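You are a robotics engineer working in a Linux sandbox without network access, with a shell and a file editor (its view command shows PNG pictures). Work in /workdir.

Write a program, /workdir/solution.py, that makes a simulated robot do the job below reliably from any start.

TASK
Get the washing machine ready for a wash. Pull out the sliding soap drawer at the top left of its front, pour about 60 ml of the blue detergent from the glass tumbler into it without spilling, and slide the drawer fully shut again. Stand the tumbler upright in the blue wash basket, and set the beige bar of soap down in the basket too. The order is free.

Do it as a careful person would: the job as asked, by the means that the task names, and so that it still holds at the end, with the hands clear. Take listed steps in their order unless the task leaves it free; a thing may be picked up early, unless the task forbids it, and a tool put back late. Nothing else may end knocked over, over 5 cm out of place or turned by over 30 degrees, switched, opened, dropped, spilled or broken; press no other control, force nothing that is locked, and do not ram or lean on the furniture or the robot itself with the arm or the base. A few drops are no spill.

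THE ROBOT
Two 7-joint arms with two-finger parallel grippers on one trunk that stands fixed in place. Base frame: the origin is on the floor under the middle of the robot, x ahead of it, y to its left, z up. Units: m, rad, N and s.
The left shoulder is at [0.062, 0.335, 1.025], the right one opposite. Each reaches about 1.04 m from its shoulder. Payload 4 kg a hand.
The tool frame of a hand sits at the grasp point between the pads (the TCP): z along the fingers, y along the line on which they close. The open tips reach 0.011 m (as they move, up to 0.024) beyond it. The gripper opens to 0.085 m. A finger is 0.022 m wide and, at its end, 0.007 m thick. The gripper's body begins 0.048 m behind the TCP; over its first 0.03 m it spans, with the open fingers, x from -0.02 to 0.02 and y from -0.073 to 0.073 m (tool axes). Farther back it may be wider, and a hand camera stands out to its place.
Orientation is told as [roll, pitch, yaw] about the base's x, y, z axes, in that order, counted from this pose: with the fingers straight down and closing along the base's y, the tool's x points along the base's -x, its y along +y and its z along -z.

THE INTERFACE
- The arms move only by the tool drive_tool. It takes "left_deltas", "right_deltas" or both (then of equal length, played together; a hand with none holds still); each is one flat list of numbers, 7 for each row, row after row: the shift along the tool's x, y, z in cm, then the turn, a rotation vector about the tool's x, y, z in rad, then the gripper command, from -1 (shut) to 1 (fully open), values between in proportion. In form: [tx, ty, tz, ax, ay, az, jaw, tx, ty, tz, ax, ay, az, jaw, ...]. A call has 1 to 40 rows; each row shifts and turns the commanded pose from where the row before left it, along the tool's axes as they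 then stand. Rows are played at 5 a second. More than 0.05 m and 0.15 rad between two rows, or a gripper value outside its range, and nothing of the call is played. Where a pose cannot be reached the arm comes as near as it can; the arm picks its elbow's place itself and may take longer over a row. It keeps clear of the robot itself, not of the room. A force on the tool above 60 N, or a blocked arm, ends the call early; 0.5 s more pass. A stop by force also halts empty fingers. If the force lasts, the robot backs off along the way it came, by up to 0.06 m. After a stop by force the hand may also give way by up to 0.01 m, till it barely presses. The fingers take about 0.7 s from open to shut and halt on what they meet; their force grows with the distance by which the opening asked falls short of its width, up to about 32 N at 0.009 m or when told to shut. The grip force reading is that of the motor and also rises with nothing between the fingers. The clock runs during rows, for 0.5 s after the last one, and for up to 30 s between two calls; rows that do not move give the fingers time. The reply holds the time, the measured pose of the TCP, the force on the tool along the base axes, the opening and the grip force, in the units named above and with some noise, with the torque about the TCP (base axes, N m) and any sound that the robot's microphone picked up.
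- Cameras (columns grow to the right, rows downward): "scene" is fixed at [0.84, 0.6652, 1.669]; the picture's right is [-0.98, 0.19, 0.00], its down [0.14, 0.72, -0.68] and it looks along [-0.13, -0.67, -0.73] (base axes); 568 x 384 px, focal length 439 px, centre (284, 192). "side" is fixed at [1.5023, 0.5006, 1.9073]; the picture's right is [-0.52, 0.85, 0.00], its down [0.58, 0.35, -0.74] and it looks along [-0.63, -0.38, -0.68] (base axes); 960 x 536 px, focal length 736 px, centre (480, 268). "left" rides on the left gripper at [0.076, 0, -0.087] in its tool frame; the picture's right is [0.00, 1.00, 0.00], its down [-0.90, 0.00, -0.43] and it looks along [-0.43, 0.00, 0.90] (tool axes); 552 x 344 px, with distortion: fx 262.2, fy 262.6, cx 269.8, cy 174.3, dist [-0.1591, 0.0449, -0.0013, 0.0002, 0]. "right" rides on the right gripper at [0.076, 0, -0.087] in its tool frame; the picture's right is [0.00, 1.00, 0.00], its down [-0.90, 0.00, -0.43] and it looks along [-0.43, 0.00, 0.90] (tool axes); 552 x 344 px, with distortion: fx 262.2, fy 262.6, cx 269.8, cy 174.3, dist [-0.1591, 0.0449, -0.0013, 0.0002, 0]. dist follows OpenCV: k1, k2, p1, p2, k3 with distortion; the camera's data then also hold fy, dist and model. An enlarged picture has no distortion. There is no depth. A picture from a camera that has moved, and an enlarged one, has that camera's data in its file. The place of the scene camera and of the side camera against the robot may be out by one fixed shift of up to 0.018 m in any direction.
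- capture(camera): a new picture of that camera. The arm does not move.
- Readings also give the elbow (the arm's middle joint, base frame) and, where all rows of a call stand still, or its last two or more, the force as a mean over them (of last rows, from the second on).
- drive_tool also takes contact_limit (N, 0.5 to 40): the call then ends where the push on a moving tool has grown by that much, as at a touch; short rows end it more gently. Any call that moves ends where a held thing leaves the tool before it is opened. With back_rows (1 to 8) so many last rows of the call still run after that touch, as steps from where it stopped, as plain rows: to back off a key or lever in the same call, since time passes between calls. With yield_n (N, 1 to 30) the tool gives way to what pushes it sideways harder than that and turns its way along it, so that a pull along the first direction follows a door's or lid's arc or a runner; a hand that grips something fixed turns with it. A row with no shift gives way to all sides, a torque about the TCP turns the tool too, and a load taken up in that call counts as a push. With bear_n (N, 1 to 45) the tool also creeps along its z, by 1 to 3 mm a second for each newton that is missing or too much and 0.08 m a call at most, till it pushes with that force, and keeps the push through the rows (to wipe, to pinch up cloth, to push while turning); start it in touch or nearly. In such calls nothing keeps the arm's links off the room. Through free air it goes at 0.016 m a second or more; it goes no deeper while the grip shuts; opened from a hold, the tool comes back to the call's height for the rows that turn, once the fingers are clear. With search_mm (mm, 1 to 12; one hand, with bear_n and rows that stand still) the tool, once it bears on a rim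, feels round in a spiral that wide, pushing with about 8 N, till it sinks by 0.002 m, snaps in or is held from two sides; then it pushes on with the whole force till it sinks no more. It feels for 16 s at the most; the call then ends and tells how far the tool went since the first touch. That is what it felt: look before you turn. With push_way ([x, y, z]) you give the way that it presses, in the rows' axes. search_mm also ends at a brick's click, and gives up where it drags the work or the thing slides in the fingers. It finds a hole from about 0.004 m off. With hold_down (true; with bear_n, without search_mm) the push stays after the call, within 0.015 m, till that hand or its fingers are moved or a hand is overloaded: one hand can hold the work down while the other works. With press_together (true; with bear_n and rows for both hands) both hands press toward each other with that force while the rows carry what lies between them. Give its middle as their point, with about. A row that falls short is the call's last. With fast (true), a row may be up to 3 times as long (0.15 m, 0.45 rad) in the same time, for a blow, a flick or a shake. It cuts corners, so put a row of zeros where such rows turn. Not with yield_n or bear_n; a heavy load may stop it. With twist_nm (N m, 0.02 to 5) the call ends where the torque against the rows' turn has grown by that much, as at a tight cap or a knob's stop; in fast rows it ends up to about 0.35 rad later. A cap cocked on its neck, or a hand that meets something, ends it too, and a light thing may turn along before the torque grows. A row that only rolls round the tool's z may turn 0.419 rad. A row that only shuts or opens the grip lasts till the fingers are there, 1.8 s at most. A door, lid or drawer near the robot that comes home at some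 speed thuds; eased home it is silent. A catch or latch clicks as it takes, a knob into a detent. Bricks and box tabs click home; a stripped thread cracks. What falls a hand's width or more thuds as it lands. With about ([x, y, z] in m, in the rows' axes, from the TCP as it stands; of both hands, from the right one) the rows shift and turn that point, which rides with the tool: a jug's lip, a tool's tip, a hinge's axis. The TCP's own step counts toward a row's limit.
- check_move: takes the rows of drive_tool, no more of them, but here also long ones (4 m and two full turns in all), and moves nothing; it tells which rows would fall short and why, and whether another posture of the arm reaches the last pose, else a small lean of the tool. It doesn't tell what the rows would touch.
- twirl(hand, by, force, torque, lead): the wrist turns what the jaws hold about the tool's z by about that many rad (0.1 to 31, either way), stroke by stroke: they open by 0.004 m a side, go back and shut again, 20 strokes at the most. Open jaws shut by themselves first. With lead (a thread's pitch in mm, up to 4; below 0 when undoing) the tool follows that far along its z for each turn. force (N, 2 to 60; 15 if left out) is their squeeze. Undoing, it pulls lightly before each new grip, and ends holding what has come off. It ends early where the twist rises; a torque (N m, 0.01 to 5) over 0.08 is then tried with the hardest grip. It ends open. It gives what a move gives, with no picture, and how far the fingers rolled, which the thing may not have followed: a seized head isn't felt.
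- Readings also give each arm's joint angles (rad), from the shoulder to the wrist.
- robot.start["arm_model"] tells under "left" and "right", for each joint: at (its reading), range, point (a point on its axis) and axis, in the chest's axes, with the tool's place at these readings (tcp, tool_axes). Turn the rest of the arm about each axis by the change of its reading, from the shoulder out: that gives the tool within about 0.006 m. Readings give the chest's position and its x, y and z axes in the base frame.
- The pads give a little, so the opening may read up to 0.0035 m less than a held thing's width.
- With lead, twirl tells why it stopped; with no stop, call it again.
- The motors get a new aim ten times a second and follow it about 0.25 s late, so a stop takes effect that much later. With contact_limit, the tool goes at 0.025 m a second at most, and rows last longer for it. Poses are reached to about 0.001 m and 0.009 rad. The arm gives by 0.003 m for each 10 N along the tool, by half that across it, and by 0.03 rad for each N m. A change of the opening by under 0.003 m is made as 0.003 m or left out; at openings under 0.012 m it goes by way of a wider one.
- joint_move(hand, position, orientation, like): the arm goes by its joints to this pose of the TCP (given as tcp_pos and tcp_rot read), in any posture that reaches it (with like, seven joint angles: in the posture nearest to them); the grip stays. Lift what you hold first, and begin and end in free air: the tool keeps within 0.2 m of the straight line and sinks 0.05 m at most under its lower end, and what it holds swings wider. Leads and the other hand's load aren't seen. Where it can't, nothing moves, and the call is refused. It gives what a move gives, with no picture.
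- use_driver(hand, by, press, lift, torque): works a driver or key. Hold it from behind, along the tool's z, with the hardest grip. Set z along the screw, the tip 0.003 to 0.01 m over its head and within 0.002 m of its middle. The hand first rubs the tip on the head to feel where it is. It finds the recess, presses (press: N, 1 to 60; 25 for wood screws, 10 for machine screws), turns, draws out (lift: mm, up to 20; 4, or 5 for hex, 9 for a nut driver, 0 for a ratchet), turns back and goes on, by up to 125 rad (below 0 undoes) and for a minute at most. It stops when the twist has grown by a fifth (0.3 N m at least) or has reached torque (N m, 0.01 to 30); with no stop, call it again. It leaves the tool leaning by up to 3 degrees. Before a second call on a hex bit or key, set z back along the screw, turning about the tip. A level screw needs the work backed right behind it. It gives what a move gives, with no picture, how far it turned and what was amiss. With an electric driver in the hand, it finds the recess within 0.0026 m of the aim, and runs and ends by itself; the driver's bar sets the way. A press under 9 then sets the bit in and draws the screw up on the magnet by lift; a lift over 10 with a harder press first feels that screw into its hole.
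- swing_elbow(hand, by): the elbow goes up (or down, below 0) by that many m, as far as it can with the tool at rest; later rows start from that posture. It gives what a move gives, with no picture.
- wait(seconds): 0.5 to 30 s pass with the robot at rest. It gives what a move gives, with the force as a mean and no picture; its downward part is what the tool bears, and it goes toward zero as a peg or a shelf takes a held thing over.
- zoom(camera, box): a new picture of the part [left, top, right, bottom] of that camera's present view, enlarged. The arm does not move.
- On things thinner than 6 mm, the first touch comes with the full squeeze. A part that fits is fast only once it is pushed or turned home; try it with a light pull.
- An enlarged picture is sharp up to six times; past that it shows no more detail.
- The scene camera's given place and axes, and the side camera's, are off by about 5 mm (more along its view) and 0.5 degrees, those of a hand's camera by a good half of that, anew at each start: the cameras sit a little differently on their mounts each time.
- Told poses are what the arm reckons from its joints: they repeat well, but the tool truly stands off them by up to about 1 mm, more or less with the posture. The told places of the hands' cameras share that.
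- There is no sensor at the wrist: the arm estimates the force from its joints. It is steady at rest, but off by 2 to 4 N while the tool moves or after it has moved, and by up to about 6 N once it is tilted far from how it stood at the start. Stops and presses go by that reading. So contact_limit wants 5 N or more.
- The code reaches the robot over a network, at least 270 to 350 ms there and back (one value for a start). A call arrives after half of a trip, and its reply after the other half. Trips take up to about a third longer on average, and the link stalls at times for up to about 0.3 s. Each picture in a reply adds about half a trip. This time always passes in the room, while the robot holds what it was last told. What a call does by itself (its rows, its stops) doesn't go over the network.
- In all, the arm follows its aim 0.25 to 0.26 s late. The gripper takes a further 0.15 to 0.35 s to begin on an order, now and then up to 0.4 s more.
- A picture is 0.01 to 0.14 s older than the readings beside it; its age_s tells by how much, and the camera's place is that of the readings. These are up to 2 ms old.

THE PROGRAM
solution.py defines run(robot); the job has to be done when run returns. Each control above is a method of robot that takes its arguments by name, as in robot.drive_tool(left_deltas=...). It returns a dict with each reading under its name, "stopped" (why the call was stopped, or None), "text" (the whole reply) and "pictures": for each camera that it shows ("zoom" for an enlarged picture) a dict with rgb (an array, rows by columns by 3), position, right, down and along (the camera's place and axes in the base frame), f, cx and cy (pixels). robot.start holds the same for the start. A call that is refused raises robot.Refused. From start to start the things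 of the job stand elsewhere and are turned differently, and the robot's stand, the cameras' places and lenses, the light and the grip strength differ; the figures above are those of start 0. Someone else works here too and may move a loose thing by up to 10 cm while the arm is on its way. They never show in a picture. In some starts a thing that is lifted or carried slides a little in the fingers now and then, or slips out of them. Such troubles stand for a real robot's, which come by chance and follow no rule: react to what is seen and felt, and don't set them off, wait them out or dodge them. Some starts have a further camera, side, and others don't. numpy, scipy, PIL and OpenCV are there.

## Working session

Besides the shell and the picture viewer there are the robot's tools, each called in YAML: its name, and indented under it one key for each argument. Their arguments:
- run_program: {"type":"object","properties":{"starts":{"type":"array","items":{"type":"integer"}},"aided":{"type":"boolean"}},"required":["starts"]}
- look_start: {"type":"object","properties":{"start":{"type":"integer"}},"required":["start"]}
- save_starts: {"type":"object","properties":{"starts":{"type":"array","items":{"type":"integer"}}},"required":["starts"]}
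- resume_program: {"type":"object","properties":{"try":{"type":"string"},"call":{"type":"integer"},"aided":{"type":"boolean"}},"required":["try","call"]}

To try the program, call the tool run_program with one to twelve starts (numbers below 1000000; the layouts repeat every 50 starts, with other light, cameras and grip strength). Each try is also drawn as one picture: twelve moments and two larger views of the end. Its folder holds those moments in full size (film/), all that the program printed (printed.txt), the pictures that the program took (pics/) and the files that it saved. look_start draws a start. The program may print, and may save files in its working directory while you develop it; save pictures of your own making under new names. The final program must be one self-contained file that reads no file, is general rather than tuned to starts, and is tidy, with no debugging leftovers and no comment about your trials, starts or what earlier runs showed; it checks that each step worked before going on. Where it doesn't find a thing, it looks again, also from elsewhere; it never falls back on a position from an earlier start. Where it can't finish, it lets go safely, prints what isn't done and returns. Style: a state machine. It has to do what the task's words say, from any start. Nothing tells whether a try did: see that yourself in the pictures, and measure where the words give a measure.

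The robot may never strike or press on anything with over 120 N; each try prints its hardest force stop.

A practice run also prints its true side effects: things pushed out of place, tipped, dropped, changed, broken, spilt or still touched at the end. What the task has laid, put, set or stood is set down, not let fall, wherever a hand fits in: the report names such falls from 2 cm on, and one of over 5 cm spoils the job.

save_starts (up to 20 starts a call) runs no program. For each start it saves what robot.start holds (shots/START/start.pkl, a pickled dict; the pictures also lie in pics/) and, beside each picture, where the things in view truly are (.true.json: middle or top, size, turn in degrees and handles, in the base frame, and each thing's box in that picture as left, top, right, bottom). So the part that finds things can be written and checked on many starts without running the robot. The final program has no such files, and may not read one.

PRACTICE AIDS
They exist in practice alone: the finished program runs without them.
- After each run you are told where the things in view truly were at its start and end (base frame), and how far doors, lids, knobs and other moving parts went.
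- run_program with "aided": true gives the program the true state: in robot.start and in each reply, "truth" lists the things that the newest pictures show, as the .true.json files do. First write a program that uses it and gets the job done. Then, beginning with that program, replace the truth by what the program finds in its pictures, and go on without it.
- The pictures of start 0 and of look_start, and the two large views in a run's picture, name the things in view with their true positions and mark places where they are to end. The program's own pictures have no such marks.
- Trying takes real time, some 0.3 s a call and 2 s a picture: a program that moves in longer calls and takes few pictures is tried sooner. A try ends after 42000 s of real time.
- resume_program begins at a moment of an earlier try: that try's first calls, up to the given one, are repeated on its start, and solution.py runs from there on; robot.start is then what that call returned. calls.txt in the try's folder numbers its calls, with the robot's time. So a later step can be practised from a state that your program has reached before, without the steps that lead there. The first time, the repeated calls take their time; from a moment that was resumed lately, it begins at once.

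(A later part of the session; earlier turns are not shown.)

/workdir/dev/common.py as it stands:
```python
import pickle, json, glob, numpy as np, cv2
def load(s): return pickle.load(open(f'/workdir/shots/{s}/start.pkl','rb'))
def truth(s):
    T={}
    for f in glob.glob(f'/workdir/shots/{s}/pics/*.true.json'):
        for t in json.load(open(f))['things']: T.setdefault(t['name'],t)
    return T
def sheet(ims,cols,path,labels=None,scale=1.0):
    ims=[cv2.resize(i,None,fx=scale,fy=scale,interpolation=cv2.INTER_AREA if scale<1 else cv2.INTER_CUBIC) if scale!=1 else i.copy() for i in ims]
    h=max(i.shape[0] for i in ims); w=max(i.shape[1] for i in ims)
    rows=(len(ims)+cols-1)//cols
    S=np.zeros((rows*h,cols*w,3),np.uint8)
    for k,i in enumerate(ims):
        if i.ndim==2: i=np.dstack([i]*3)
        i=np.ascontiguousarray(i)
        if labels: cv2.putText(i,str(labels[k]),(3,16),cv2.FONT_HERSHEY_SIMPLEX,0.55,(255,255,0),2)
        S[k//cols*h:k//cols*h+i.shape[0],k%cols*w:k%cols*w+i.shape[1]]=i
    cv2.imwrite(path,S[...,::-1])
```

View /workdir/dev/a.png

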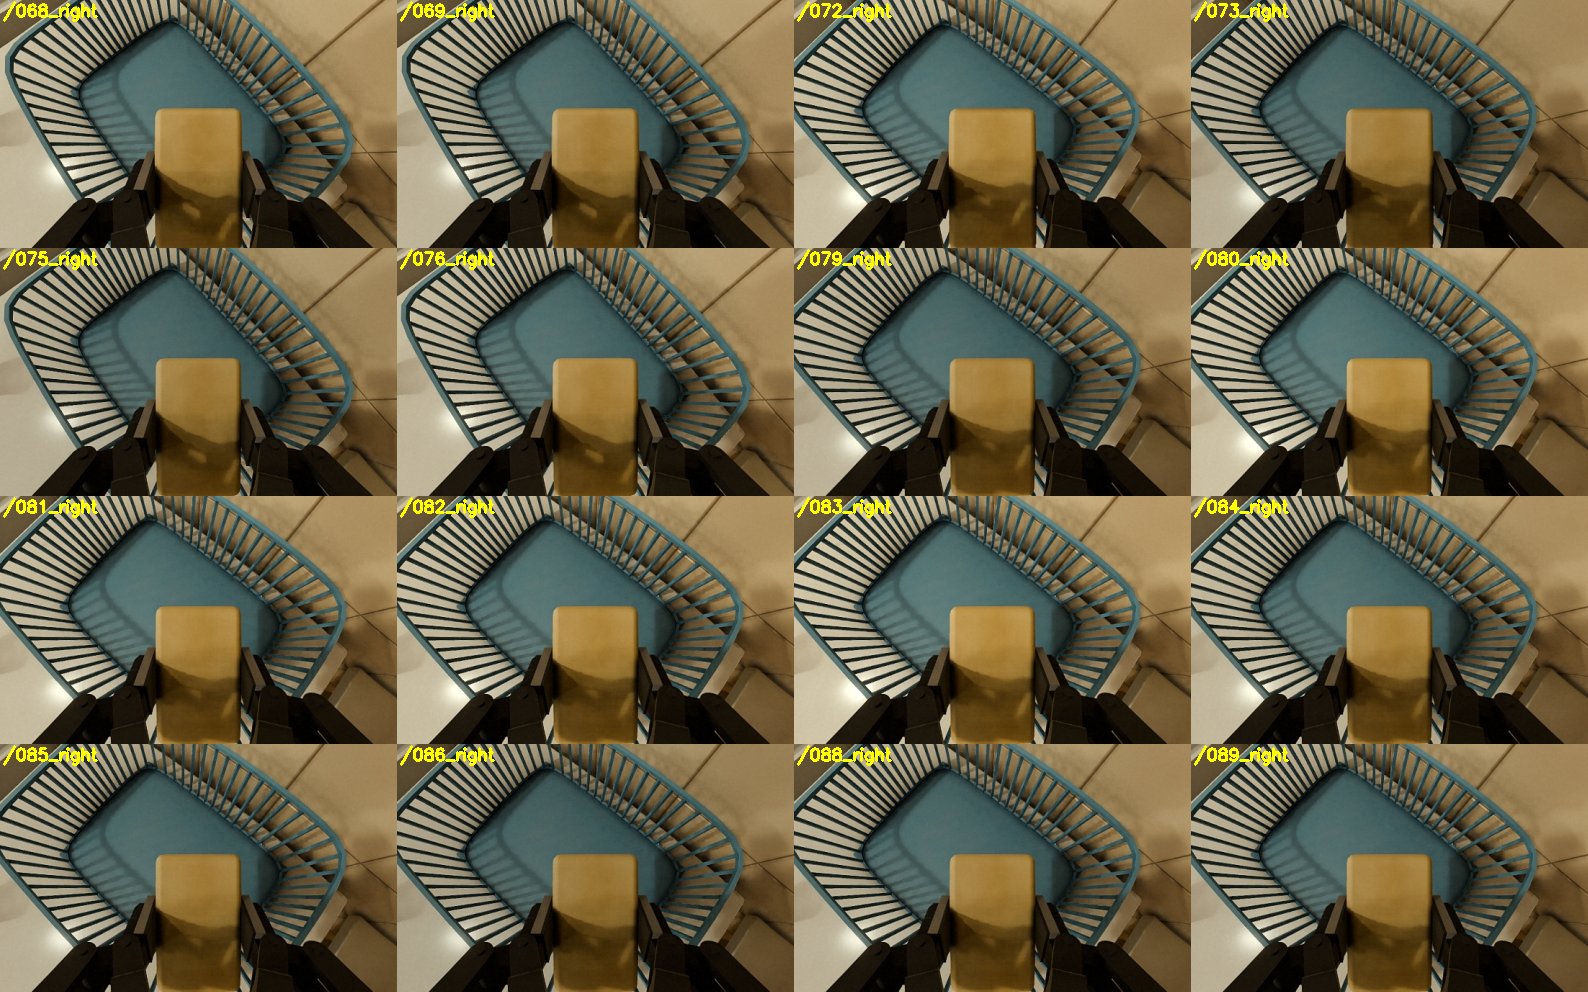

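```bash
cd /workdir/dev; cat mock.py | cut -c1-240; cat ../runs/020_start94/pics/068_right.json | tr -d ' \n' | cut -c1-500
```

```text
"""Kinematic stand-in for the robot: exercises the state machine with the finders replaced by the truth."""
import sys,time,warnings,traceback
from common import *
warnings.simplefilter('ignore')
exec(''.join(open(f'/workdir/src/{n}.py').read() for n in ('p0_head','p1_arm','p2_vision','p3_ways','p4_job')))
np.set_printoptions(precision=3,suppress=True,linewidth=200)
def true_world(T):
    w=World(); d=T['washing machine soap drawer']; a=unit(np.array(d['axis'])); h=np.array(d['handles'][0])-a*d['now']
    w.machine=planar(h[0],h[1],np.arctan2(-a[1],-a[0]))@shift(-.002)
    f=lambda n:planar(*T[n]['centre'][:2],T[n]['yaw']*DEG,TOP)
    w.basket=f('wash basket'); w.soap=f('laundry soap'); w.tumbler=planar(*T['detergent tumbler']['centre'][:2],0,TOP); return w
class Mock:
    class Refused(Exception): pass
    def __init__(s,n,fault):
        s.start=load(n); s.w=true_world(truth(n)); s.m=Mover(s,World()); s.q={h:s.m.joints(h) for h in HANDS}; s.gap={h:.085 for h in HANDS}; s.F={h:0 for h in HANDS}
        s.cmd={h:s.tool(h) for h in HANDS}; s.held=None; s.ml=110; s.n=0; s.fault=fault; s.rng=np.random.default_rng(n); s.done=False; s.least=1; s.cam=inv(s.m.pose('left'))@Picture(s.start['pictures']['left']).pose
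        s.which=s.rng.choice(['soap','tumbler','basket'] if fault=='move' else ['soap','tumbler']); s.z=s.rng.uniform(.005,.1)
    def tool(s,h): return s.m.arms[h].forward(s.q[h][None])[0][0]
    def reply(s,stopped=None,**k):
        r=dict(stopped=stopped,**k); s.n+=1
        for h in HANDS:
            P=s.tool(h); r[h+'_tcp_pos']=list(P[:3,3]); r[h+'_tcp_rot']=Rotation.from_matrix(P[:3,:3]@Mover.DOWN).as_euler('xyz'); r[h+'_joint angles']=list(s.q[h]); r[h+'_finger_gap']=s.gap[h]; r[h+'_gripper_force']=s.F[h]
        return r
    def disturb(s,h):
        t=getattr(s.w,s.which); P=s.tool(h)
        if s.done or not s.fault: return
        if s.fault=='move' and not(s.held and s.held[0]==s.which) and norm(place_of(P)-place_of(t))<.2:
            for _ in range(500):
                a=s.rng.uniform(0,6.3); new=shift(.09*np.cos(a),.09*np.sin(a))@t; l=place_of(inv(s.w.machine)@new); m=.15 if s.which=='basket' else .05
                setattr(s.w,s.which,new)
                ok=TOP_X[0]+m<l[0]<TOP_X[1]-m and TOP_Y[0]+m<l[1]<TOP_Y[1]-m and norm(place_of(s.w.soap)-place_of(s.w.tumbler))>.1 and all(abs(s.w.basket_distance(place_of(x)[None]+(0,0,.1))[1][0])>.05 for x in(s.w.soap,s.w.tumbler)) and no
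                if ok: print('  ! moved',s.which); break
                setattr(s.w,s.which,t)
            s.done=True
        if s.fault in('slip','slide') and s.held and s.held[0]==s.which and t[2,3]>TOP+min(s.z,.02 if s.which=='tumbler' else 1):
            s.done=True; print('  !',s.fault,s.which,round(t[2,3]-TOP,3))
            if s.fault=='slip': s.drop(h); s.gap[h]=s.asked; return 'the held thing left the tool'
            new=shift(z=-min(.015,t[2,3]-TOP))@t; setattr(s.w,s.which,new); s.held=(s.which,inv(P)@new)
    def drop(s,h):
        name=s.held[0]; s.held=None; s.F[h]=0
        if name!='drawer':
            t=getattr(s.w,name); g=s.w.ground(t); print(f'  released {name} {1000*(t[2,3]-g):.0f} mm up'); setattr(s.w,name,planar(*t[:2,3],yaw_of(t)*(name=='soap'),g))
    def joint_move(s,hand,position,orientation,like):
        s.q[hand]=np.array(like); s.cmd[hand]=s.tool(hand); s.disturb(hand); return s.reply()
    def wait(s,seconds): return s.reply()
    def drive_tool(s,contact_limit=None,**k):
        (key,rows),=k.items(); h=key[:-7]; rows=np.reshape(rows,(-1,7)); assert len(rows)<=40 and norm(rows[:,:3]).max()<=5 and norm(rows[:,3:6]).max()<=.15,rows; extra={}
        for r in rows:
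            st=shift(*r[:3]/100); st[:3,:3]=Rotation.from_rotvec(r[3:6]).as_matrix(); s.cmd[h]=s.cmd[h]@st; s.q[h]=s.m.arms[h].pursue(s.q[h][None],s.cmd[h][None],3)[0]; P=s.tool(h); stop=None
            was=s.gap[h]; s.asked=g=(r[6]+1)/2*.085; L=inv(s.w.machine)@P
            if s.held and g>s.gap[h]: s.drop(h)
            if not s.held:
                s.gap[h]=g
                for name,w,c in(('soap',.053,(0,0,.03)),('tumbler',.058,(0,0,.06))):
                    if g<w and was>g+1e-6 and norm(apply(getattr(s.w,name),[c])[0]-place_of(P))<.035: s.held=(name,inv(P)@getattr(s.w,name)); s.gap[h]=w; s.F[h]=8
                x=tips_x(L,0)
                if abs(L[2,3]-HANDLE_Z)<.02 and abs(L[1,3])<.05 and x>-s.w.drawer_out and g==0:
                    if not r[:3].any(): s.held=('drawer',L[0,3]+s.w.drawer_out); s.gap[h]=.022
                    elif r[2]>0:
                        if s.w.drawer_out and x>0: extra['heard']='click'
                        s.w.drawer_out=max(-x,0); stop='as much as was asked' if x>0 else None
            if s.held and s.held[0]=='drawer': s.w.drawer_out=s.held[1]-L[0,3]
            elif s.held:
                t=P@s.held[1]; setattr(s.w,s.held[0],t)
                if t[2,3]<s.w.ground(t)-.0005 and s.w.distance(place_of(t)[None],('soap','tumbler'))[0]<.01 and t[2,2]>.9 and contact_limit: stop='as much as was asked'
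                if s.held[0]=='tumbler' and t[2,2]<.99: s.ml=min(s.ml,retained_ml(np.arccos(t[2,2])))
            stop=stop or s.disturb(h)
            if stop: s.cmd[h]=P; return s.reply(stop,**extra)
        return s.reply(**extra)
    def capture(s,camera):
        d=dict(s.start['pictures'][camera])
        if camera in HANDS: C=s.tool(camera)@s.cam; d.update(position=C[:3,3],right=C[:3,0],down=C[:3,1],along=C[:3,2])
        return dict(pictures={camera:d,'zoom':d})
    def zoom(s,camera,box): return s.capture(camera)
def vis(p,pts): return np.isfinite(p.read(p.layer(p.light),pts)).mean()
find_machine_roughly=lambda ps:R.w.machine@planar(.02,-.02,.03)
find_machine=lambda p,r:R.w.machine@shift(.003)
find_basket=lambda p,w,glimpse=False:R.w.basket if vis(p,apply(R.w.basket,rounded_rectangle(BASKET_RIM,.05,.11)[0]))>(.2 if glimpse else .55) else None
find_soap=lambda p,w:(R.w.soap if vis(p,apply(R.w.soap,soap_outline(SOAP)))>.6 else None,SOAP)
find_tumbler=lambda p,w,e:R.w.tumbler if vis(p,apply(R.w.tumbler,tumbler_outline()[24:]))>.7 else None
find_level=lambda p,t:brentq(lambda l:volume_ml(l)-R.ml,.007,.09)
find_held_soap=lambda *a:R.w.soap
find_held_tumbler=lambda *a:R.w.tumbler
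for a in sys.argv[1:]:
    n,_,fault=a.partition(':'); R=Mock(int(n),fault); t=time.time(); print('==',a); job=Job(R)
    if fault=='nearer':
        def once(fn):
            c=[]
            def f(*a):
                c.append(1)
                if len(c)<=1+(fn.__name__=='pour_move'): raise NoWay('x')
                return fn(*a)
            return f
        for k in('soap_move','pour_move'): setattr(job.ways,k,once(getattr(job.ways,k)))
    if fault=='giveup': job.plan_carry=lambda *a:(_ for _ in()).throw(Trouble('x'))
    try: job.run()
    except Exception: traceback.print_exc()
    print(f'  calls {R.n} ml {R.ml:.0f} drawer {R.w.drawer_out:.3f} in',R.w.in_basket(R.w.soap),R.w.in_basket(R.w.tumbler),f'{time.time()-t:.0f}s',flush=True)
{"position":[0.89,-0.2542,1.1377],"right":[0.0926,-0.9957,-0.0025],"down":[-0.9817,-0.091,-0.1674],"along":[0.1664,0.0179,-0.9859],"f":262.2,"cx":269.8,"cy":174.3,"fy":262.6,"dist":[-0.1591,0.0449,-0.0013,0.0002,0],"model":"radial","age_s":0.045}
```

```bash
cd /workdir; ls; wc -l src/*; md5sum solution.py dev/final_020.py; ls runs | tail -20
```

```text
__pycache__
build.sh
dev
pics
runs
shots
solution.py
src
start0
   154 src/p0_head.py
   459 src/p1_arm.py
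   452 src/p2_vision.py
   321 src/p3_ways.py
   583 src/p4_job.py
    71 src/p9_dev.py
  2040 total
4374fdaa7488c17a0611e91f8c1303fc  solution.py
4374fdaa7488c17a0611e91f8c1303fc  dev/final_020.py
019_start75
019_start76
019_start77
019_start78
019_start79
019_start80
019_start82
019_start83
020_start84
020_start85
020_start86
020_start88
020_start89
020_start90
020_start91
020_start92
020_start93
020_start94
020_start95
020_start96
```

```bash
cd /workdir; cat src/p4_job.py
```

```text
# --------------------------------------------------------------------------- the job

class Job:
    """The state machine.  Each state is a method that gives the name of the next state."""

    GOALS = {"soap": "the soap is not in the basket",
             "dose": "the dose of detergent is not in the drawer",
             "drawer": "the drawer is not shut",
             "tumbler": "the tumbler does not stand in the basket"}
    THINGS = ("basket", "soap", "tumbler")
    NEEDS = {"soap": {"soap", "basket"}, "dose": {"tumbler", "basket"}, "drawer": set(),
             "tumbler": {"tumbler", "basket"}}
    # The goals in their order, each with the number of troubles after which it is passed over.
    ORDER = (("soap", 3), ("dose", 6), ("drawer", 5), ("soap", 6), ("tumbler", 6))
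    PATIENCE = 9        # troubles with one goal after which the job is given up
    MOVED = 0.012       # a thing that is found this far from its place needs a new plan

    def __init__(self, robot):
        self.robot, self.world = robot, World()
        self.mover = Mover(robot, self.world)
        self.ways = Ways(self.mover, self.world)
        first = {camera: self.masked(camera, data) for camera, data in robot.start["pictures"].items()}
        self.camera = inv(self.mover.pose("left")) @ first["left"].pose     # in the tool frame
        self.overviews = list(first.values())
        self.hand = None        # the hand that is away from its rest
        self.held = None        # the thing in that hand, and how it is held
        self.way_out = []       # poses through which that hand gets clear
        self.lost, self.stowed = set(self.THINGS), set()
        self.vain_views = []    # places from which a search saw nothing
        self.surveyed = self.handle_felt = self.drawer_open = False
        self.full_ml = self.left_ml = None
        self.gauged, self.pours = True, []
        self.goal, self.troubles = "survey", Counter()

    def run(self):
        state = "choose"
        while state != "end":
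            try:
                state = getattr(self, state)()
            except (Trouble, self.robot.Refused) as trouble:
                print(f"{state}: {trouble}")
                self.troubles[self.goal] += 1
                state = "recover" if self.troubles[self.goal] < self.PATIENCE else "give_up"
        for goal, lack in self.GOALS.items():
            if not self.reached(goal):
                print("Not done:", lack)

    def reached(self, goal):
        if goal == "dose":
            return self.full_ml is not None and self.full_ml - self.left_ml > DOSE_ML - DOSE_SLACK_ML
        return not self.world.drawer_out if goal == "drawer" else goal in self.stowed

    # ---- states: finding the way

    def choose(self):
        """Take up the first goal that is neither reached nor given up."""
        if not self.surveyed:
            return "survey" if self.troubles["survey"] < 5 else "give_up"
        for self.goal, patience in self.ORDER:
            if not self.reached(self.goal) and self.troubles[self.goal] < patience:
                return "find_things" if self.lost else "begin"
        self.goal = "finish"
        return "finish"

    def begin(self):
        """The first step towards the goal."""
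        if self.goal != "dose":
            return "shut_drawer" if self.goal == "drawer" else "take_for_basket"
        if not self.gauged:
            return "gauge_from_afar"
        if not self.drawer_open:
            return "shut_drawer" if self.world.drawer_out else "open_drawer"
        return "take_to_pour"

    def survey(self):
        """Find the machine from afar, and take the arms aside."""
        if not self.place_machine():
            tries = self.troubles["survey"] + 1
            for hand in HANDS:
                self.mover.drive(hand, self.mover.aim[hand] @ turn("z", 0.7 * tries * (-1) ** tries))
                self.overviews.append(self.picture(hand))
            raise Trouble("the machine is not to be seen")
        for hand in HANDS:
            if hand not in self.mover.rest:
                plan = self.mover.plan(*self.ways.rest(hand), hand_spheres(FULL_GAP), (hand,))
                self.mover.travel(hand, plan.way)
                self.mover.rest[hand] = plan.way[-1]
        self.overviews += [self.picture(camera) for camera in self.robot.start["pictures"] if camera not in HANDS]
        self.place_machine()
        return "measure_machine"

    def place_machine(self):
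        rough = find_machine_roughly(self.overviews)
        self.world.machine = self.world.machine if rough is None else rough
        return self.world.machine is not None

    def measure_machine(self):
        """Look down on the edges of the machine's top."""
        front = apply(self.world.machine, lattice((-0.02, 0.25), np.add(TOP_Y, (-0.03, 0.03)), [TOP]))
        for picture in self.search(front, (0.45, 0.38), (85, 78), from_x=0.05):
            machine = find_machine(picture, self.world.machine)
            if machine is not None:
                self.world.machine, self.surveyed = machine, True
                return "choose"
            self.overviews.append(picture)
        raise Trouble("the edges of the machine's top are not to be seen")

    def find_things(self):
        """Look for what has no known place, from here and then from elsewhere."""
        top = apply(self.world.machine, lattice((0.08, 0.3, 0.52), (-0.43, -0.19, 0.07), [TOP + 0.05]))
        here = [self.picture(self.hand)] if self.hand else []
        for picture in itertools.chain(here, self.search(top, (0.55, 0.45), (60, 50, 70))):
            for name in self.THINGS:
                if name in self.lost and place_of(picture.pose)[2] > TOP + 0.2:
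                    self.find(name, picture)
            if not self.lost:
                return "choose"
        if self.lost & self.NEEDS[self.goal]:
            raise Trouble("not to be found: " + ", ".join(sorted(self.lost)))
        return "choose" if self.reached(self.goal) else "begin"

    def finish(self):
        self.park()
        return "end"

    def recover(self):
        """Put down what is held, get clear, and have the things looked for anew."""
        if self.held:
            self.get_clear()
            self.put_aside()
        self.let_go()
        self.lost |= set(self.THINGS) - self.stowed
        return "choose"

    def give_up(self):
        """Lower a held thing onto the machine till it stands, let go and leave."""
        for step in (self.lower_till_it_stands, self.let_go, self.park):
            try:
                step()
            except (Trouble, self.robot.Refused) as trouble:
                print(f"give_up: {trouble}")
        return "end"

    # ---- states: soap and tumbler into the basket

    def take_for_basket(self):
        try:
            self.take(self.goal, lambda: self.ways.basket_move(self.goal), BASKET_HEIGHT + 0.025)
        except NoWay:
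            return "bring_nearer"
        return "stow"

    def bring_nearer(self):
        """Move a thing that no hand can take where it has to go to a handier place on the top."""
        name = "soap" if self.goal == "soap" else "tumbler"
        self.troubles[self.goal] += 1
        self.take(name, lambda: self.ways.mere_pick_up(name), 0.025)
        self.put_aside()
        return "choose"

    def stow(self):
        """Set the held thing down in the basket, and see that it is there."""
        name, hand, stepped_back = self.held.name, self.hand, False
        drop_off = self.ways.soap_drop_off if name == "soap" else self.ways.tumbler_drop_off
        for _ in range(5):
            over, down = self.plan_carry(*drop_off(hand, self.held.grip)).keys
            self.carry(over)
            slid, moved = self.check_grip(), self.glimpse_basket(self.picture(hand))
            if moved is None and not stepped_back:
                stepped_back = self.step_back_from_basket()
            elif not slid and (moved or 0) < 0.008:
                break
        else:
            raise Trouble("the basket or the held thing keeps moving")
        self.way_out = [over]
        self.set_down(down)
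        self.way_out.insert(0, shift(z=0.02) @ self.mover.aim[hand])
        self.get_clear()
        self.look_again(name)
        if name not in self.stowed:
            raise Trouble(f"the {name} is not in the basket")
        return "choose"

    def glimpse_basket(self, picture):
        """Find the basket past the held thing; gives how far it has moved, or None where it does not show."""
        return self.find("basket", picture.hide(apply(self.held_pose(), self.held.outline)), glimpse=True)

    def step_back_from_basket(self):
        around = apply(self.world.basket, lattice((-0.2, 0.2), (-0.16, 0.16), [BASKET_HEIGHT]))
        for picture in self.search(around, (0.4, 0.33), (55, 45, 65)):
            if self.glimpse_basket(picture) is not None:
                return True
        self.lost.add("basket")
        raise Trouble("the basket is not where it was")

    # ---- states: the drawer

    def open_drawer(self):
        """Feel for the handle, pinch it and pull."""
        keys, cost, o = self.ways.drawer_pull()
        plan = self.mover.plan(keys, cost, behind_the_tips(hand_spheres(HANDLE_GAP)), skip=("drawer",))
        self.go(plan, HANDLE_GAP if self.handle_felt else 0.0)
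        before, grip, pulled, off, clear = inv(self.world.machine) @ plan.keys[1:]
        self.way_out = [plan.keys[1], plan.keys[0]]
        self.reach(before)
        if not self.handle_felt:
            if not self.push_handle(before, 0.018, 6):
                raise Trouble("the finger tips did not meet the handle")
            self.world.machine, self.handle_felt = self.world.machine @ shift(self.tips_x()), True
            self.reach(before)
            self.mover.set_gap(self.hand, HANDLE_GAP)
        if self.reach(grip, contact_limit=10):
            raise Trouble("the fingers met something before the handle")
        if abs(self.mover.set_gap(self.hand, 0.0) - HANDLE_HEIGHT) > 0.012:
            raise Trouble("the fingers missed the handle")
        self.world.drawer_out = o.out[plan.index]
        self.way_out = [self.world.machine @ off, self.world.machine @ clear]
        self.reach(pulled, speed=0.05)
        if self.mover.gap(self.hand) < HANDLE_HEIGHT / 2:
            raise Trouble("the handle slipped from the fingers")
        self.drawer_open = True
        self.mover.set_gap(self.hand, HANDLE_GAP)
        self.get_clear()
        return "choose"

    def shut_drawer(self):
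        """Ease the drawer home with the finger tips, till it clicks or stops where it stood at first."""
        keys, cost, _ = self.ways.drawer_push()
        plan = self.mover.plan(keys, cost, behind_the_tips(hand_spheres(0.0)), skip=("drawer",))
        self.go(plan, 0.0)
        before = inv(self.world.machine) @ plan.keys[1]
        self.way_out, self.drawer_open = [plan.keys[1], plan.keys[0]], False
        self.reach(before)
        self.mover.sounds = ""
        for beyond, force in ((0.012, 18), (0.02, 28), (0.035, 40)):
            self.push_handle(before, beyond, force)
            if "click" in self.mover.sounds and self.tips_x() > -0.003:
                break
        if not -0.003 < self.tips_x() < 0.008:
            raise Trouble("the drawer does not go home")
        self.world.drawer_out = 0.0
        self.way_out = list(plan.keys[3:])
        self.get_clear()
        return "choose"

    def push_handle(self, tool, beyond, force):
        """Push along the drawer's run, the last bit slowly; gives whether the force was felt."""
        return any(self.reach(with_tips_at(x, tool, 0.0), speed=speed, contact_limit=force)
                   for x, speed in ((-0.015, 0.025), (beyond, 0.008)) if x > self.tips_x())

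    def tips_x(self):
        return tips_x(inv(self.world.machine) @ self.mover.pose(self.hand), 0.0)

    def reach(self, pose, **how):
        """Drive to a pose in the machine's frame."""
        return self.mover.drive(self.hand, self.world.machine @ pose, **how)

    # ---- states: pouring

    def take_to_pour(self):
        tilt = 75 * DEG if self.full_ml is None else self.tilt()
        try:
            self.take("tumbler", lambda: self.ways.pour_move(tilt), 0.025)
        except NoWay:
            return "gauge_from_afar" if self.full_ml is None else "bring_nearer"
        return "pour"

    def tilt(self):
        """The tilt that leaves a dose less than there was; more, step by step, where pours fall short."""
        lag = np.clip(self.pours[-1] - tilt_to_keep(self.left_ml), 0, 15 * DEG) if self.pours else 0.0
        return tilt_to_keep(self.full_ml - DOSE_ML) + lag * (1 - 0.5 ** len(self.pours))

    def pour(self):
        """Tilt the tumbler about its lip, let it run till it stops, and right it again."""
        tilt, brim = self.tilt(), tilt_to_keep(self.left_ml, 0.0)
        dry = max(min(brim, tilt) - 10 * DEG, 0.0)
        keys, cost, o = self.ways.pour_from_here(self.hand, self.held.grip, tilt)
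        plan = self.plan_carry(keys, cost)

        def tilted(first, last):
            angles = np.linspace(first, last, int(abs(last - first) / (4 * DEG)) + 2)[1:]
            return self.ways.pouring(o.heading[plan.index], o.azimuth[plan.index], angles) @ self.held.grip

        self.carry(plan.keys[0])
        self.check_grip()
        self.way_out = list(tilted(dry, 0.0))
        self.carry(tilted(0.0, dry), spin=15 * DEG)
        self.gauged, self.way_out = False, list(tilted(tilt, 0.0))
        for first, last in itertools.pairwise(np.linspace(dry, tilt, 4)):
            self.check_grip()
            self.carry(tilted(first, last), spin=5 * DEG)
        self.mover.wait(9)
        self.pours.append(tilt)
        self.check_grip()
        self.carry(tilted(tilt, dry), spin=12 * DEG)
        self.mover.wait(1)
        self.carry(tilted(dry, 0.0), spin=20 * DEG)
        self.way_out = []
        return "gauge"

    def gauge(self):
        """Stand the tumbler on the machine and read what is left in it."""
        self.put_aside()
        self.read_level(self.picture(self.hand))
        return "choose"

    def gauge_from_afar(self):
        axis = apply(self.world.tumbler, lattice([0], [0], (0, TUMBLER_HEIGHT)))
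        if not any(map(self.read_level, self.search(axis, (0.25, 0.3), (40, 34, 46)))):
            raise Trouble("the level of the detergent is not to be seen")
        return "choose"

    def read_level(self, picture):
        """Find the tumbler in a picture and its level in an enlarged one; gives whether both show."""
        level = None
        if self.find("tumbler", picture) is not None:
            close_up = self.enlarge(picture, apply(self.world.tumbler, tumbler_outline()))
            level = find_level(close_up, self.world.tumbler)
        self.gauged = level is not None
        if self.gauged:
            self.left_ml = volume_ml(level)
            self.full_ml = self.full_ml or self.left_ml
            print(f"{self.left_ml:.0f} ml in the tumbler, {self.full_ml - self.left_ml:.0f} ml poured")
        return self.gauged

    # ---- looking

    def picture(self, camera):
        return self.masked(camera, self.robot.capture(camera=camera)["pictures"][camera])

    def enlarge(self, picture, points):
        """An enlarged picture of points that the working hand's camera has in its present picture."""
        reply = self.robot.zoom(camera=self.hand, box=picture.box_round(points, 0.3))
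        return self.masked(self.hand, reply["pictures"]["zoom"])

    def masked(self, camera, data):
        picture = Picture(data)
        return picture.hide_fingers(self.mover.pose(camera), self.mover.gap(camera)) if camera in HANDS else picture

    def search(self, points, distances, elevations, from_x=-np.inf):
        """Pictures of the points from a few places (beyond an x of the machine), away from those tried in vain."""
        dip = -np.arcsin(self.held.grip[2, 2]) if self.held else None
        keys, cost, eyes, shows = self.ways.views(points, distances, elevations, self.camera, dip)
        cost[apply(inv(self.world.machine), eyes)[:, 0] < from_x] = np.inf
        wanted = np.ones(len(points))
        for _ in range(4):
            total = cost + 10 * np.average(~shows, axis=1, weights=wanted)
            total += sum(4 * shortfall(norm(eyes - eye), 0.35) for eye in self.vain_views)
            if self.held:
                plan = self.plan_carry(keys, total)
                self.carry(plan.keys)
            else:
                plan = self.mover.plan(keys, total, hand_spheres(FULL_GAP) + (0, 0, 0, 0.03, 0.03))
                self.go(plan, FULL_GAP)
            yield self.picture(self.hand)
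            self.vain_views.append(eyes[plan.index])
            wanted[shows[plan.index]] *= 0.25

    def find(self, name, picture, glimpse=False):
        """Put a thing where the picture shows it; gives how far it has moved, or None where it does not show."""
        world, before = self.world, getattr(self.world, name)
        if name == "basket":
            found = find_basket(picture, world, glimpse)
        elif name == "soap":
            found, world.soap_size = find_soap(picture, world)
        else:
            found = find_tumbler(picture, world, self.enlarge)
        if found is None:
            return None
        far, angle = (0.0, 0.0) if before is None else apart(before, found)
        moved = far + angle * {"basket": 0.15, "soap": 0.06, "tumbler": 0.0}[name]
        setattr(world, name, found)
        self.lost.discard(name)
        if name != "basket":
            self.stowed = self.stowed | {name} if world.in_basket(found) else self.stowed - {name}
        elif moved > self.MOVED:
            for inside in self.stowed:
                setattr(world, inside, found @ inv(before) @ getattr(world, inside))
        return moved

    def look_again(self, name, others=()):
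        """Find a thing from where the hand is, and others if they show; gives whether any has been moved."""
        for _ in range(2):
            picture = self.picture(self.hand)
            moved = self.find(name, picture)
            if moved is not None:
                shifts = [self.find(other, picture) or 0 for other in others]
                return moved > self.MOVED or max(shifts, default=0) > 2 * self.MOVED
        self.lost.add(name)
        raise Trouble(f"the {name} is not where it was")

    def seen_in_hand(self):
        """Where the hand's camera sees the held thing, in the tool frame, or None."""
        picture = self.picture(self.hand)
        if self.held.name == "soap":
            seen = find_held_soap(picture, self.held_pose(), self.world.soap_size)
        else:
            seen = find_held_tumbler(picture, self.held_pose())
        return None if seen is None else place_of(inv(self.mover.pose(self.hand)) @ seen)

    def check_grip(self):
        """Allow for it where the held thing has slid in the fingers; gives by how much it has."""
        held, seen = self.held, self.seen_in_hand()
        if seen is None:
            return 0.0
        slide = (seen - held.seen) * (1, 0, 1)
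        if norm(slide) < 0.004:
            return 0.0
        held.seen, held.grip, held.slid = seen, held.grip @ shift(*-slide), held.slid + norm(slide)
        return norm(slide)

    # ---- handling

    def go(self, plan, gap):
        """Send the other hand to rest, and this one to the plan's first pose."""
        if self.hand != plan.hand:
            self.park()
        self.hand = plan.hand
        self.mover.travel(plan.hand, plan.way)
        if abs(self.mover.gap(plan.hand) - gap) > 0.003:
            self.mover.set_gap(plan.hand, gap)

    def park(self):
        if self.hand:
            way = self.mover.way_to(self.hand, self.mover.rest[self.hand])
            if way is None:
                raise Trouble("no clear way back to rest")
            self.mover.travel(self.hand, way)
            self.hand = None

    def get_clear(self):
        way, self.way_out = self.way_out, []
        if way and self.held:
            self.carry(way)
        elif way:
            self.mover.drive(self.hand, way, speed=0.1)

    def width(self, name):
        return self.world.soap_size[1] if name == "soap" else 2 * np.mean(TUMBLER_RADII)

    def plan_take(self, name, keys, cost):
        return self.mover.plan(keys, cost, hand_spheres(FULL_GAP, self.width(name)), skip=(name,))

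    def come_up_to(self, name, move):
        """Bring the open fingers up to a thing, looking on the way whether it is still there; gives the grip."""
        for _ in range(4):
            planned = getattr(self.world, name)
            plan = self.plan_take(name, *move())
            off, near, grip = inv(planned) @ plan.keys[:3]
            self.go(plan, FULL_GAP)
            if self.look_again(name, [other for other in self.THINGS if other not in self.stowed | {name}]):
                continue
            if self.goal == "dose" and self.full_ml is None and not self.read_level(self.picture(self.hand)):
                raise Trouble("the level of the detergent is not to be seen")
            for step in (near, blend(near, grip, [0.35])[0]):
                self.way_out = [getattr(self.world, name) @ key for key in (near, off)]
                self.mover.drive(self.hand, getattr(self.world, name) @ step, speed=0.08)
                if self.look_again(name):
                    break
            else:
                return grip
            self.get_clear()
        raise Trouble(f"the {name} keeps moving")

    def take(self, name, move, lift):
        """Grip a thing, the brittle soap gently, and lift it."""
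        grip, width = self.come_up_to(name, move), self.width(name)
        if self.mover.drive(self.hand, getattr(self.world, name) @ grip, contact_limit=9):
            raise Trouble(f"the fingers met something on their way round the {name}")
        gap = self.mover.set_gap(self.hand, width - SOAP_SQUEEZE if name == "soap" else 0.0)
        if self.mover.grip_force(self.hand) < 4.5:
            self.mover.set_gap(self.hand, width + 0.004)
            gap = self.mover.set_gap(self.hand, width - SOAP_SQUEEZE - 0.002)
        if abs(gap - width) > 0.009 or not self.mover.squeezes(self.hand):
            raise Trouble(f"the fingers missed the {name}")
        outline = soap_outline(self.world.soap_size) if name == "soap" else tumbler_outline()
        grip = turn("z", -np.arctan2(grip[1, 2], grip[0, 2])) @ grip       # a held thing heads as the fingers do
        self.held = SimpleNamespace(name=name, outline=outline, grip=grip, gap=gap, seen=place_of(inv(grip)), slid=0.0)
        seen = self.seen_in_hand()
        if seen is not None:
            if norm(np.cross(seen - self.held.seen, unit(seen - place_of(self.camera)))) > self.MOVED:
                self.held = None
                raise Trouble(f"the {name} does not sit well between the fingers")
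            self.held.seen = seen
        setattr(self.world, name, None)
        self.stowed.discard(name)
        stood, self.way_out = self.held_pose(), []
        for height, speed in ((0.015, 0.04), (lift, 0.08)):
            self.carry(shift(z=height) @ stood @ self.held.grip, speed=speed)
            if self.check_grip() > 0.01:
                self.set_down(stood @ self.held.grip)
                self.way_out = [self.mover.aim[self.hand] @ shift(z=-0.09)]
                raise Trouble(f"the {name} has slid in the fingers")

    def held_pose(self):
        return self.mover.pose(self.hand) @ inv(self.held.grip)

    def plan_carry(self, keys, cost):
        spheres = soap_spheres(self.world.soap_size) if self.held.name == "soap" else tumbler_spheres()
        return self.mover.plan(keys, cost, hand_spheres(self.open_gap(), self.held.gap), (self.hand,),
                               from_here=True, load=carried(spheres, inv(self.held.grip)))

    def open_gap(self):
        return min(self.held.gap + 0.022, FULL_GAP)

    def holding(self):
        return self.mover.gap(self.hand) > self.held.gap - 0.012 and self.mover.squeezes(self.hand)

    def carry(self, keys, speed=0.08, spin=0.4, **feel):
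        """Move the held thing, and notice where it leaves the fingers."""
        try:
            return self.mover.drive(self.hand, keys, speed, spin, **feel)
        finally:
            if not self.holding() or "left the tool" in (self.mover.reading["stopped"] or ""):
                self.mover.wait(1)
            if not self.holding():
                self.way_out = [shift(z=0.06) @ self.mover.aim[self.hand]]
                name, self.held = self.held.name, None
                raise Trouble(f"the {name} has slipped from the fingers")

    def set_down(self, tool):
        """Lower the held thing till it stands, and open the fingers.  One that has slid may hang askew."""
        name, doubt = self.held.name, min(self.held.slid, 0.01)
        above = shift(z=0.015 + doubt) @ tool
        if self.mover.aim[self.hand][2, 3] > above[2, 3] and self.carry(above, contact_limit=9):
            raise Trouble(f"the {name} or the hand met something on the way down")
        self.carry(shift(z=-0.004 - doubt) @ tool, speed=0.008, contact_limit=6)
        pose = self.held_pose()
        self.mover.set_gap(self.hand, self.open_gap())
        self.held = None
        self.world.stand(name, pose)

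    def lower_till_it_stands(self):
        """Bring a held thing down on the machine by feel alone."""
        if self.held:
            self.get_clear()
            over = self.ways.onto_the_top(self.held_pose()) @ self.held.grip
            self.carry(over, contact_limit=9)
            self.carry(shift(z=-0.2) @ over, speed=0.015, contact_limit=6)
            self.way_out = [self.mover.aim[self.hand] @ shift(z=-0.08)]

    def let_go(self):
        if self.hand:
            self.held = None
            self.mover.set_gap(self.hand, self.mover.gap(self.hand) + 0.03)
            self.get_clear()

    def way_aside(self):
        """Keys that set the held thing on the top, if possible where it can be taken on to the basket."""
        name, plans = self.held.name, []
        keys, cost = self.ways.set_aside(self.hand, self.held.grip)
        for _ in range(10):
            try:
                plans.append(self.plan_carry(keys, cost))
                self.world.stand(name, plans[-1].keys[2] @ inv(self.held.grip))
                self.plan_take(name, *self.ways.basket_move(name))
                return plans[-1].keys
            except NoWay:
                if not plans:
                    raise
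                far, angle = apart(keys[:, 2], plans[-1].keys[2])
                cost = cost + 10 * ((far < 0.07) & (angle < 35 * DEG))
            finally:
                setattr(self.world, name, None)
        return plans[0].keys

    def put_aside(self):
        """Stand the held thing on a free part of the machine's top."""
        for _ in range(3):
            self.check_grip()
            onto, over, down, off = self.way_aside()
            self.carry([onto, over])
            if not self.check_grip():
                break
        self.way_out = [over]
        self.set_down(down)
        self.way_out = [self.mover.aim[self.hand] @ shift(z=-0.06), off]
        self.get_clear()


def run(robot):
    Job(robot).run()
```

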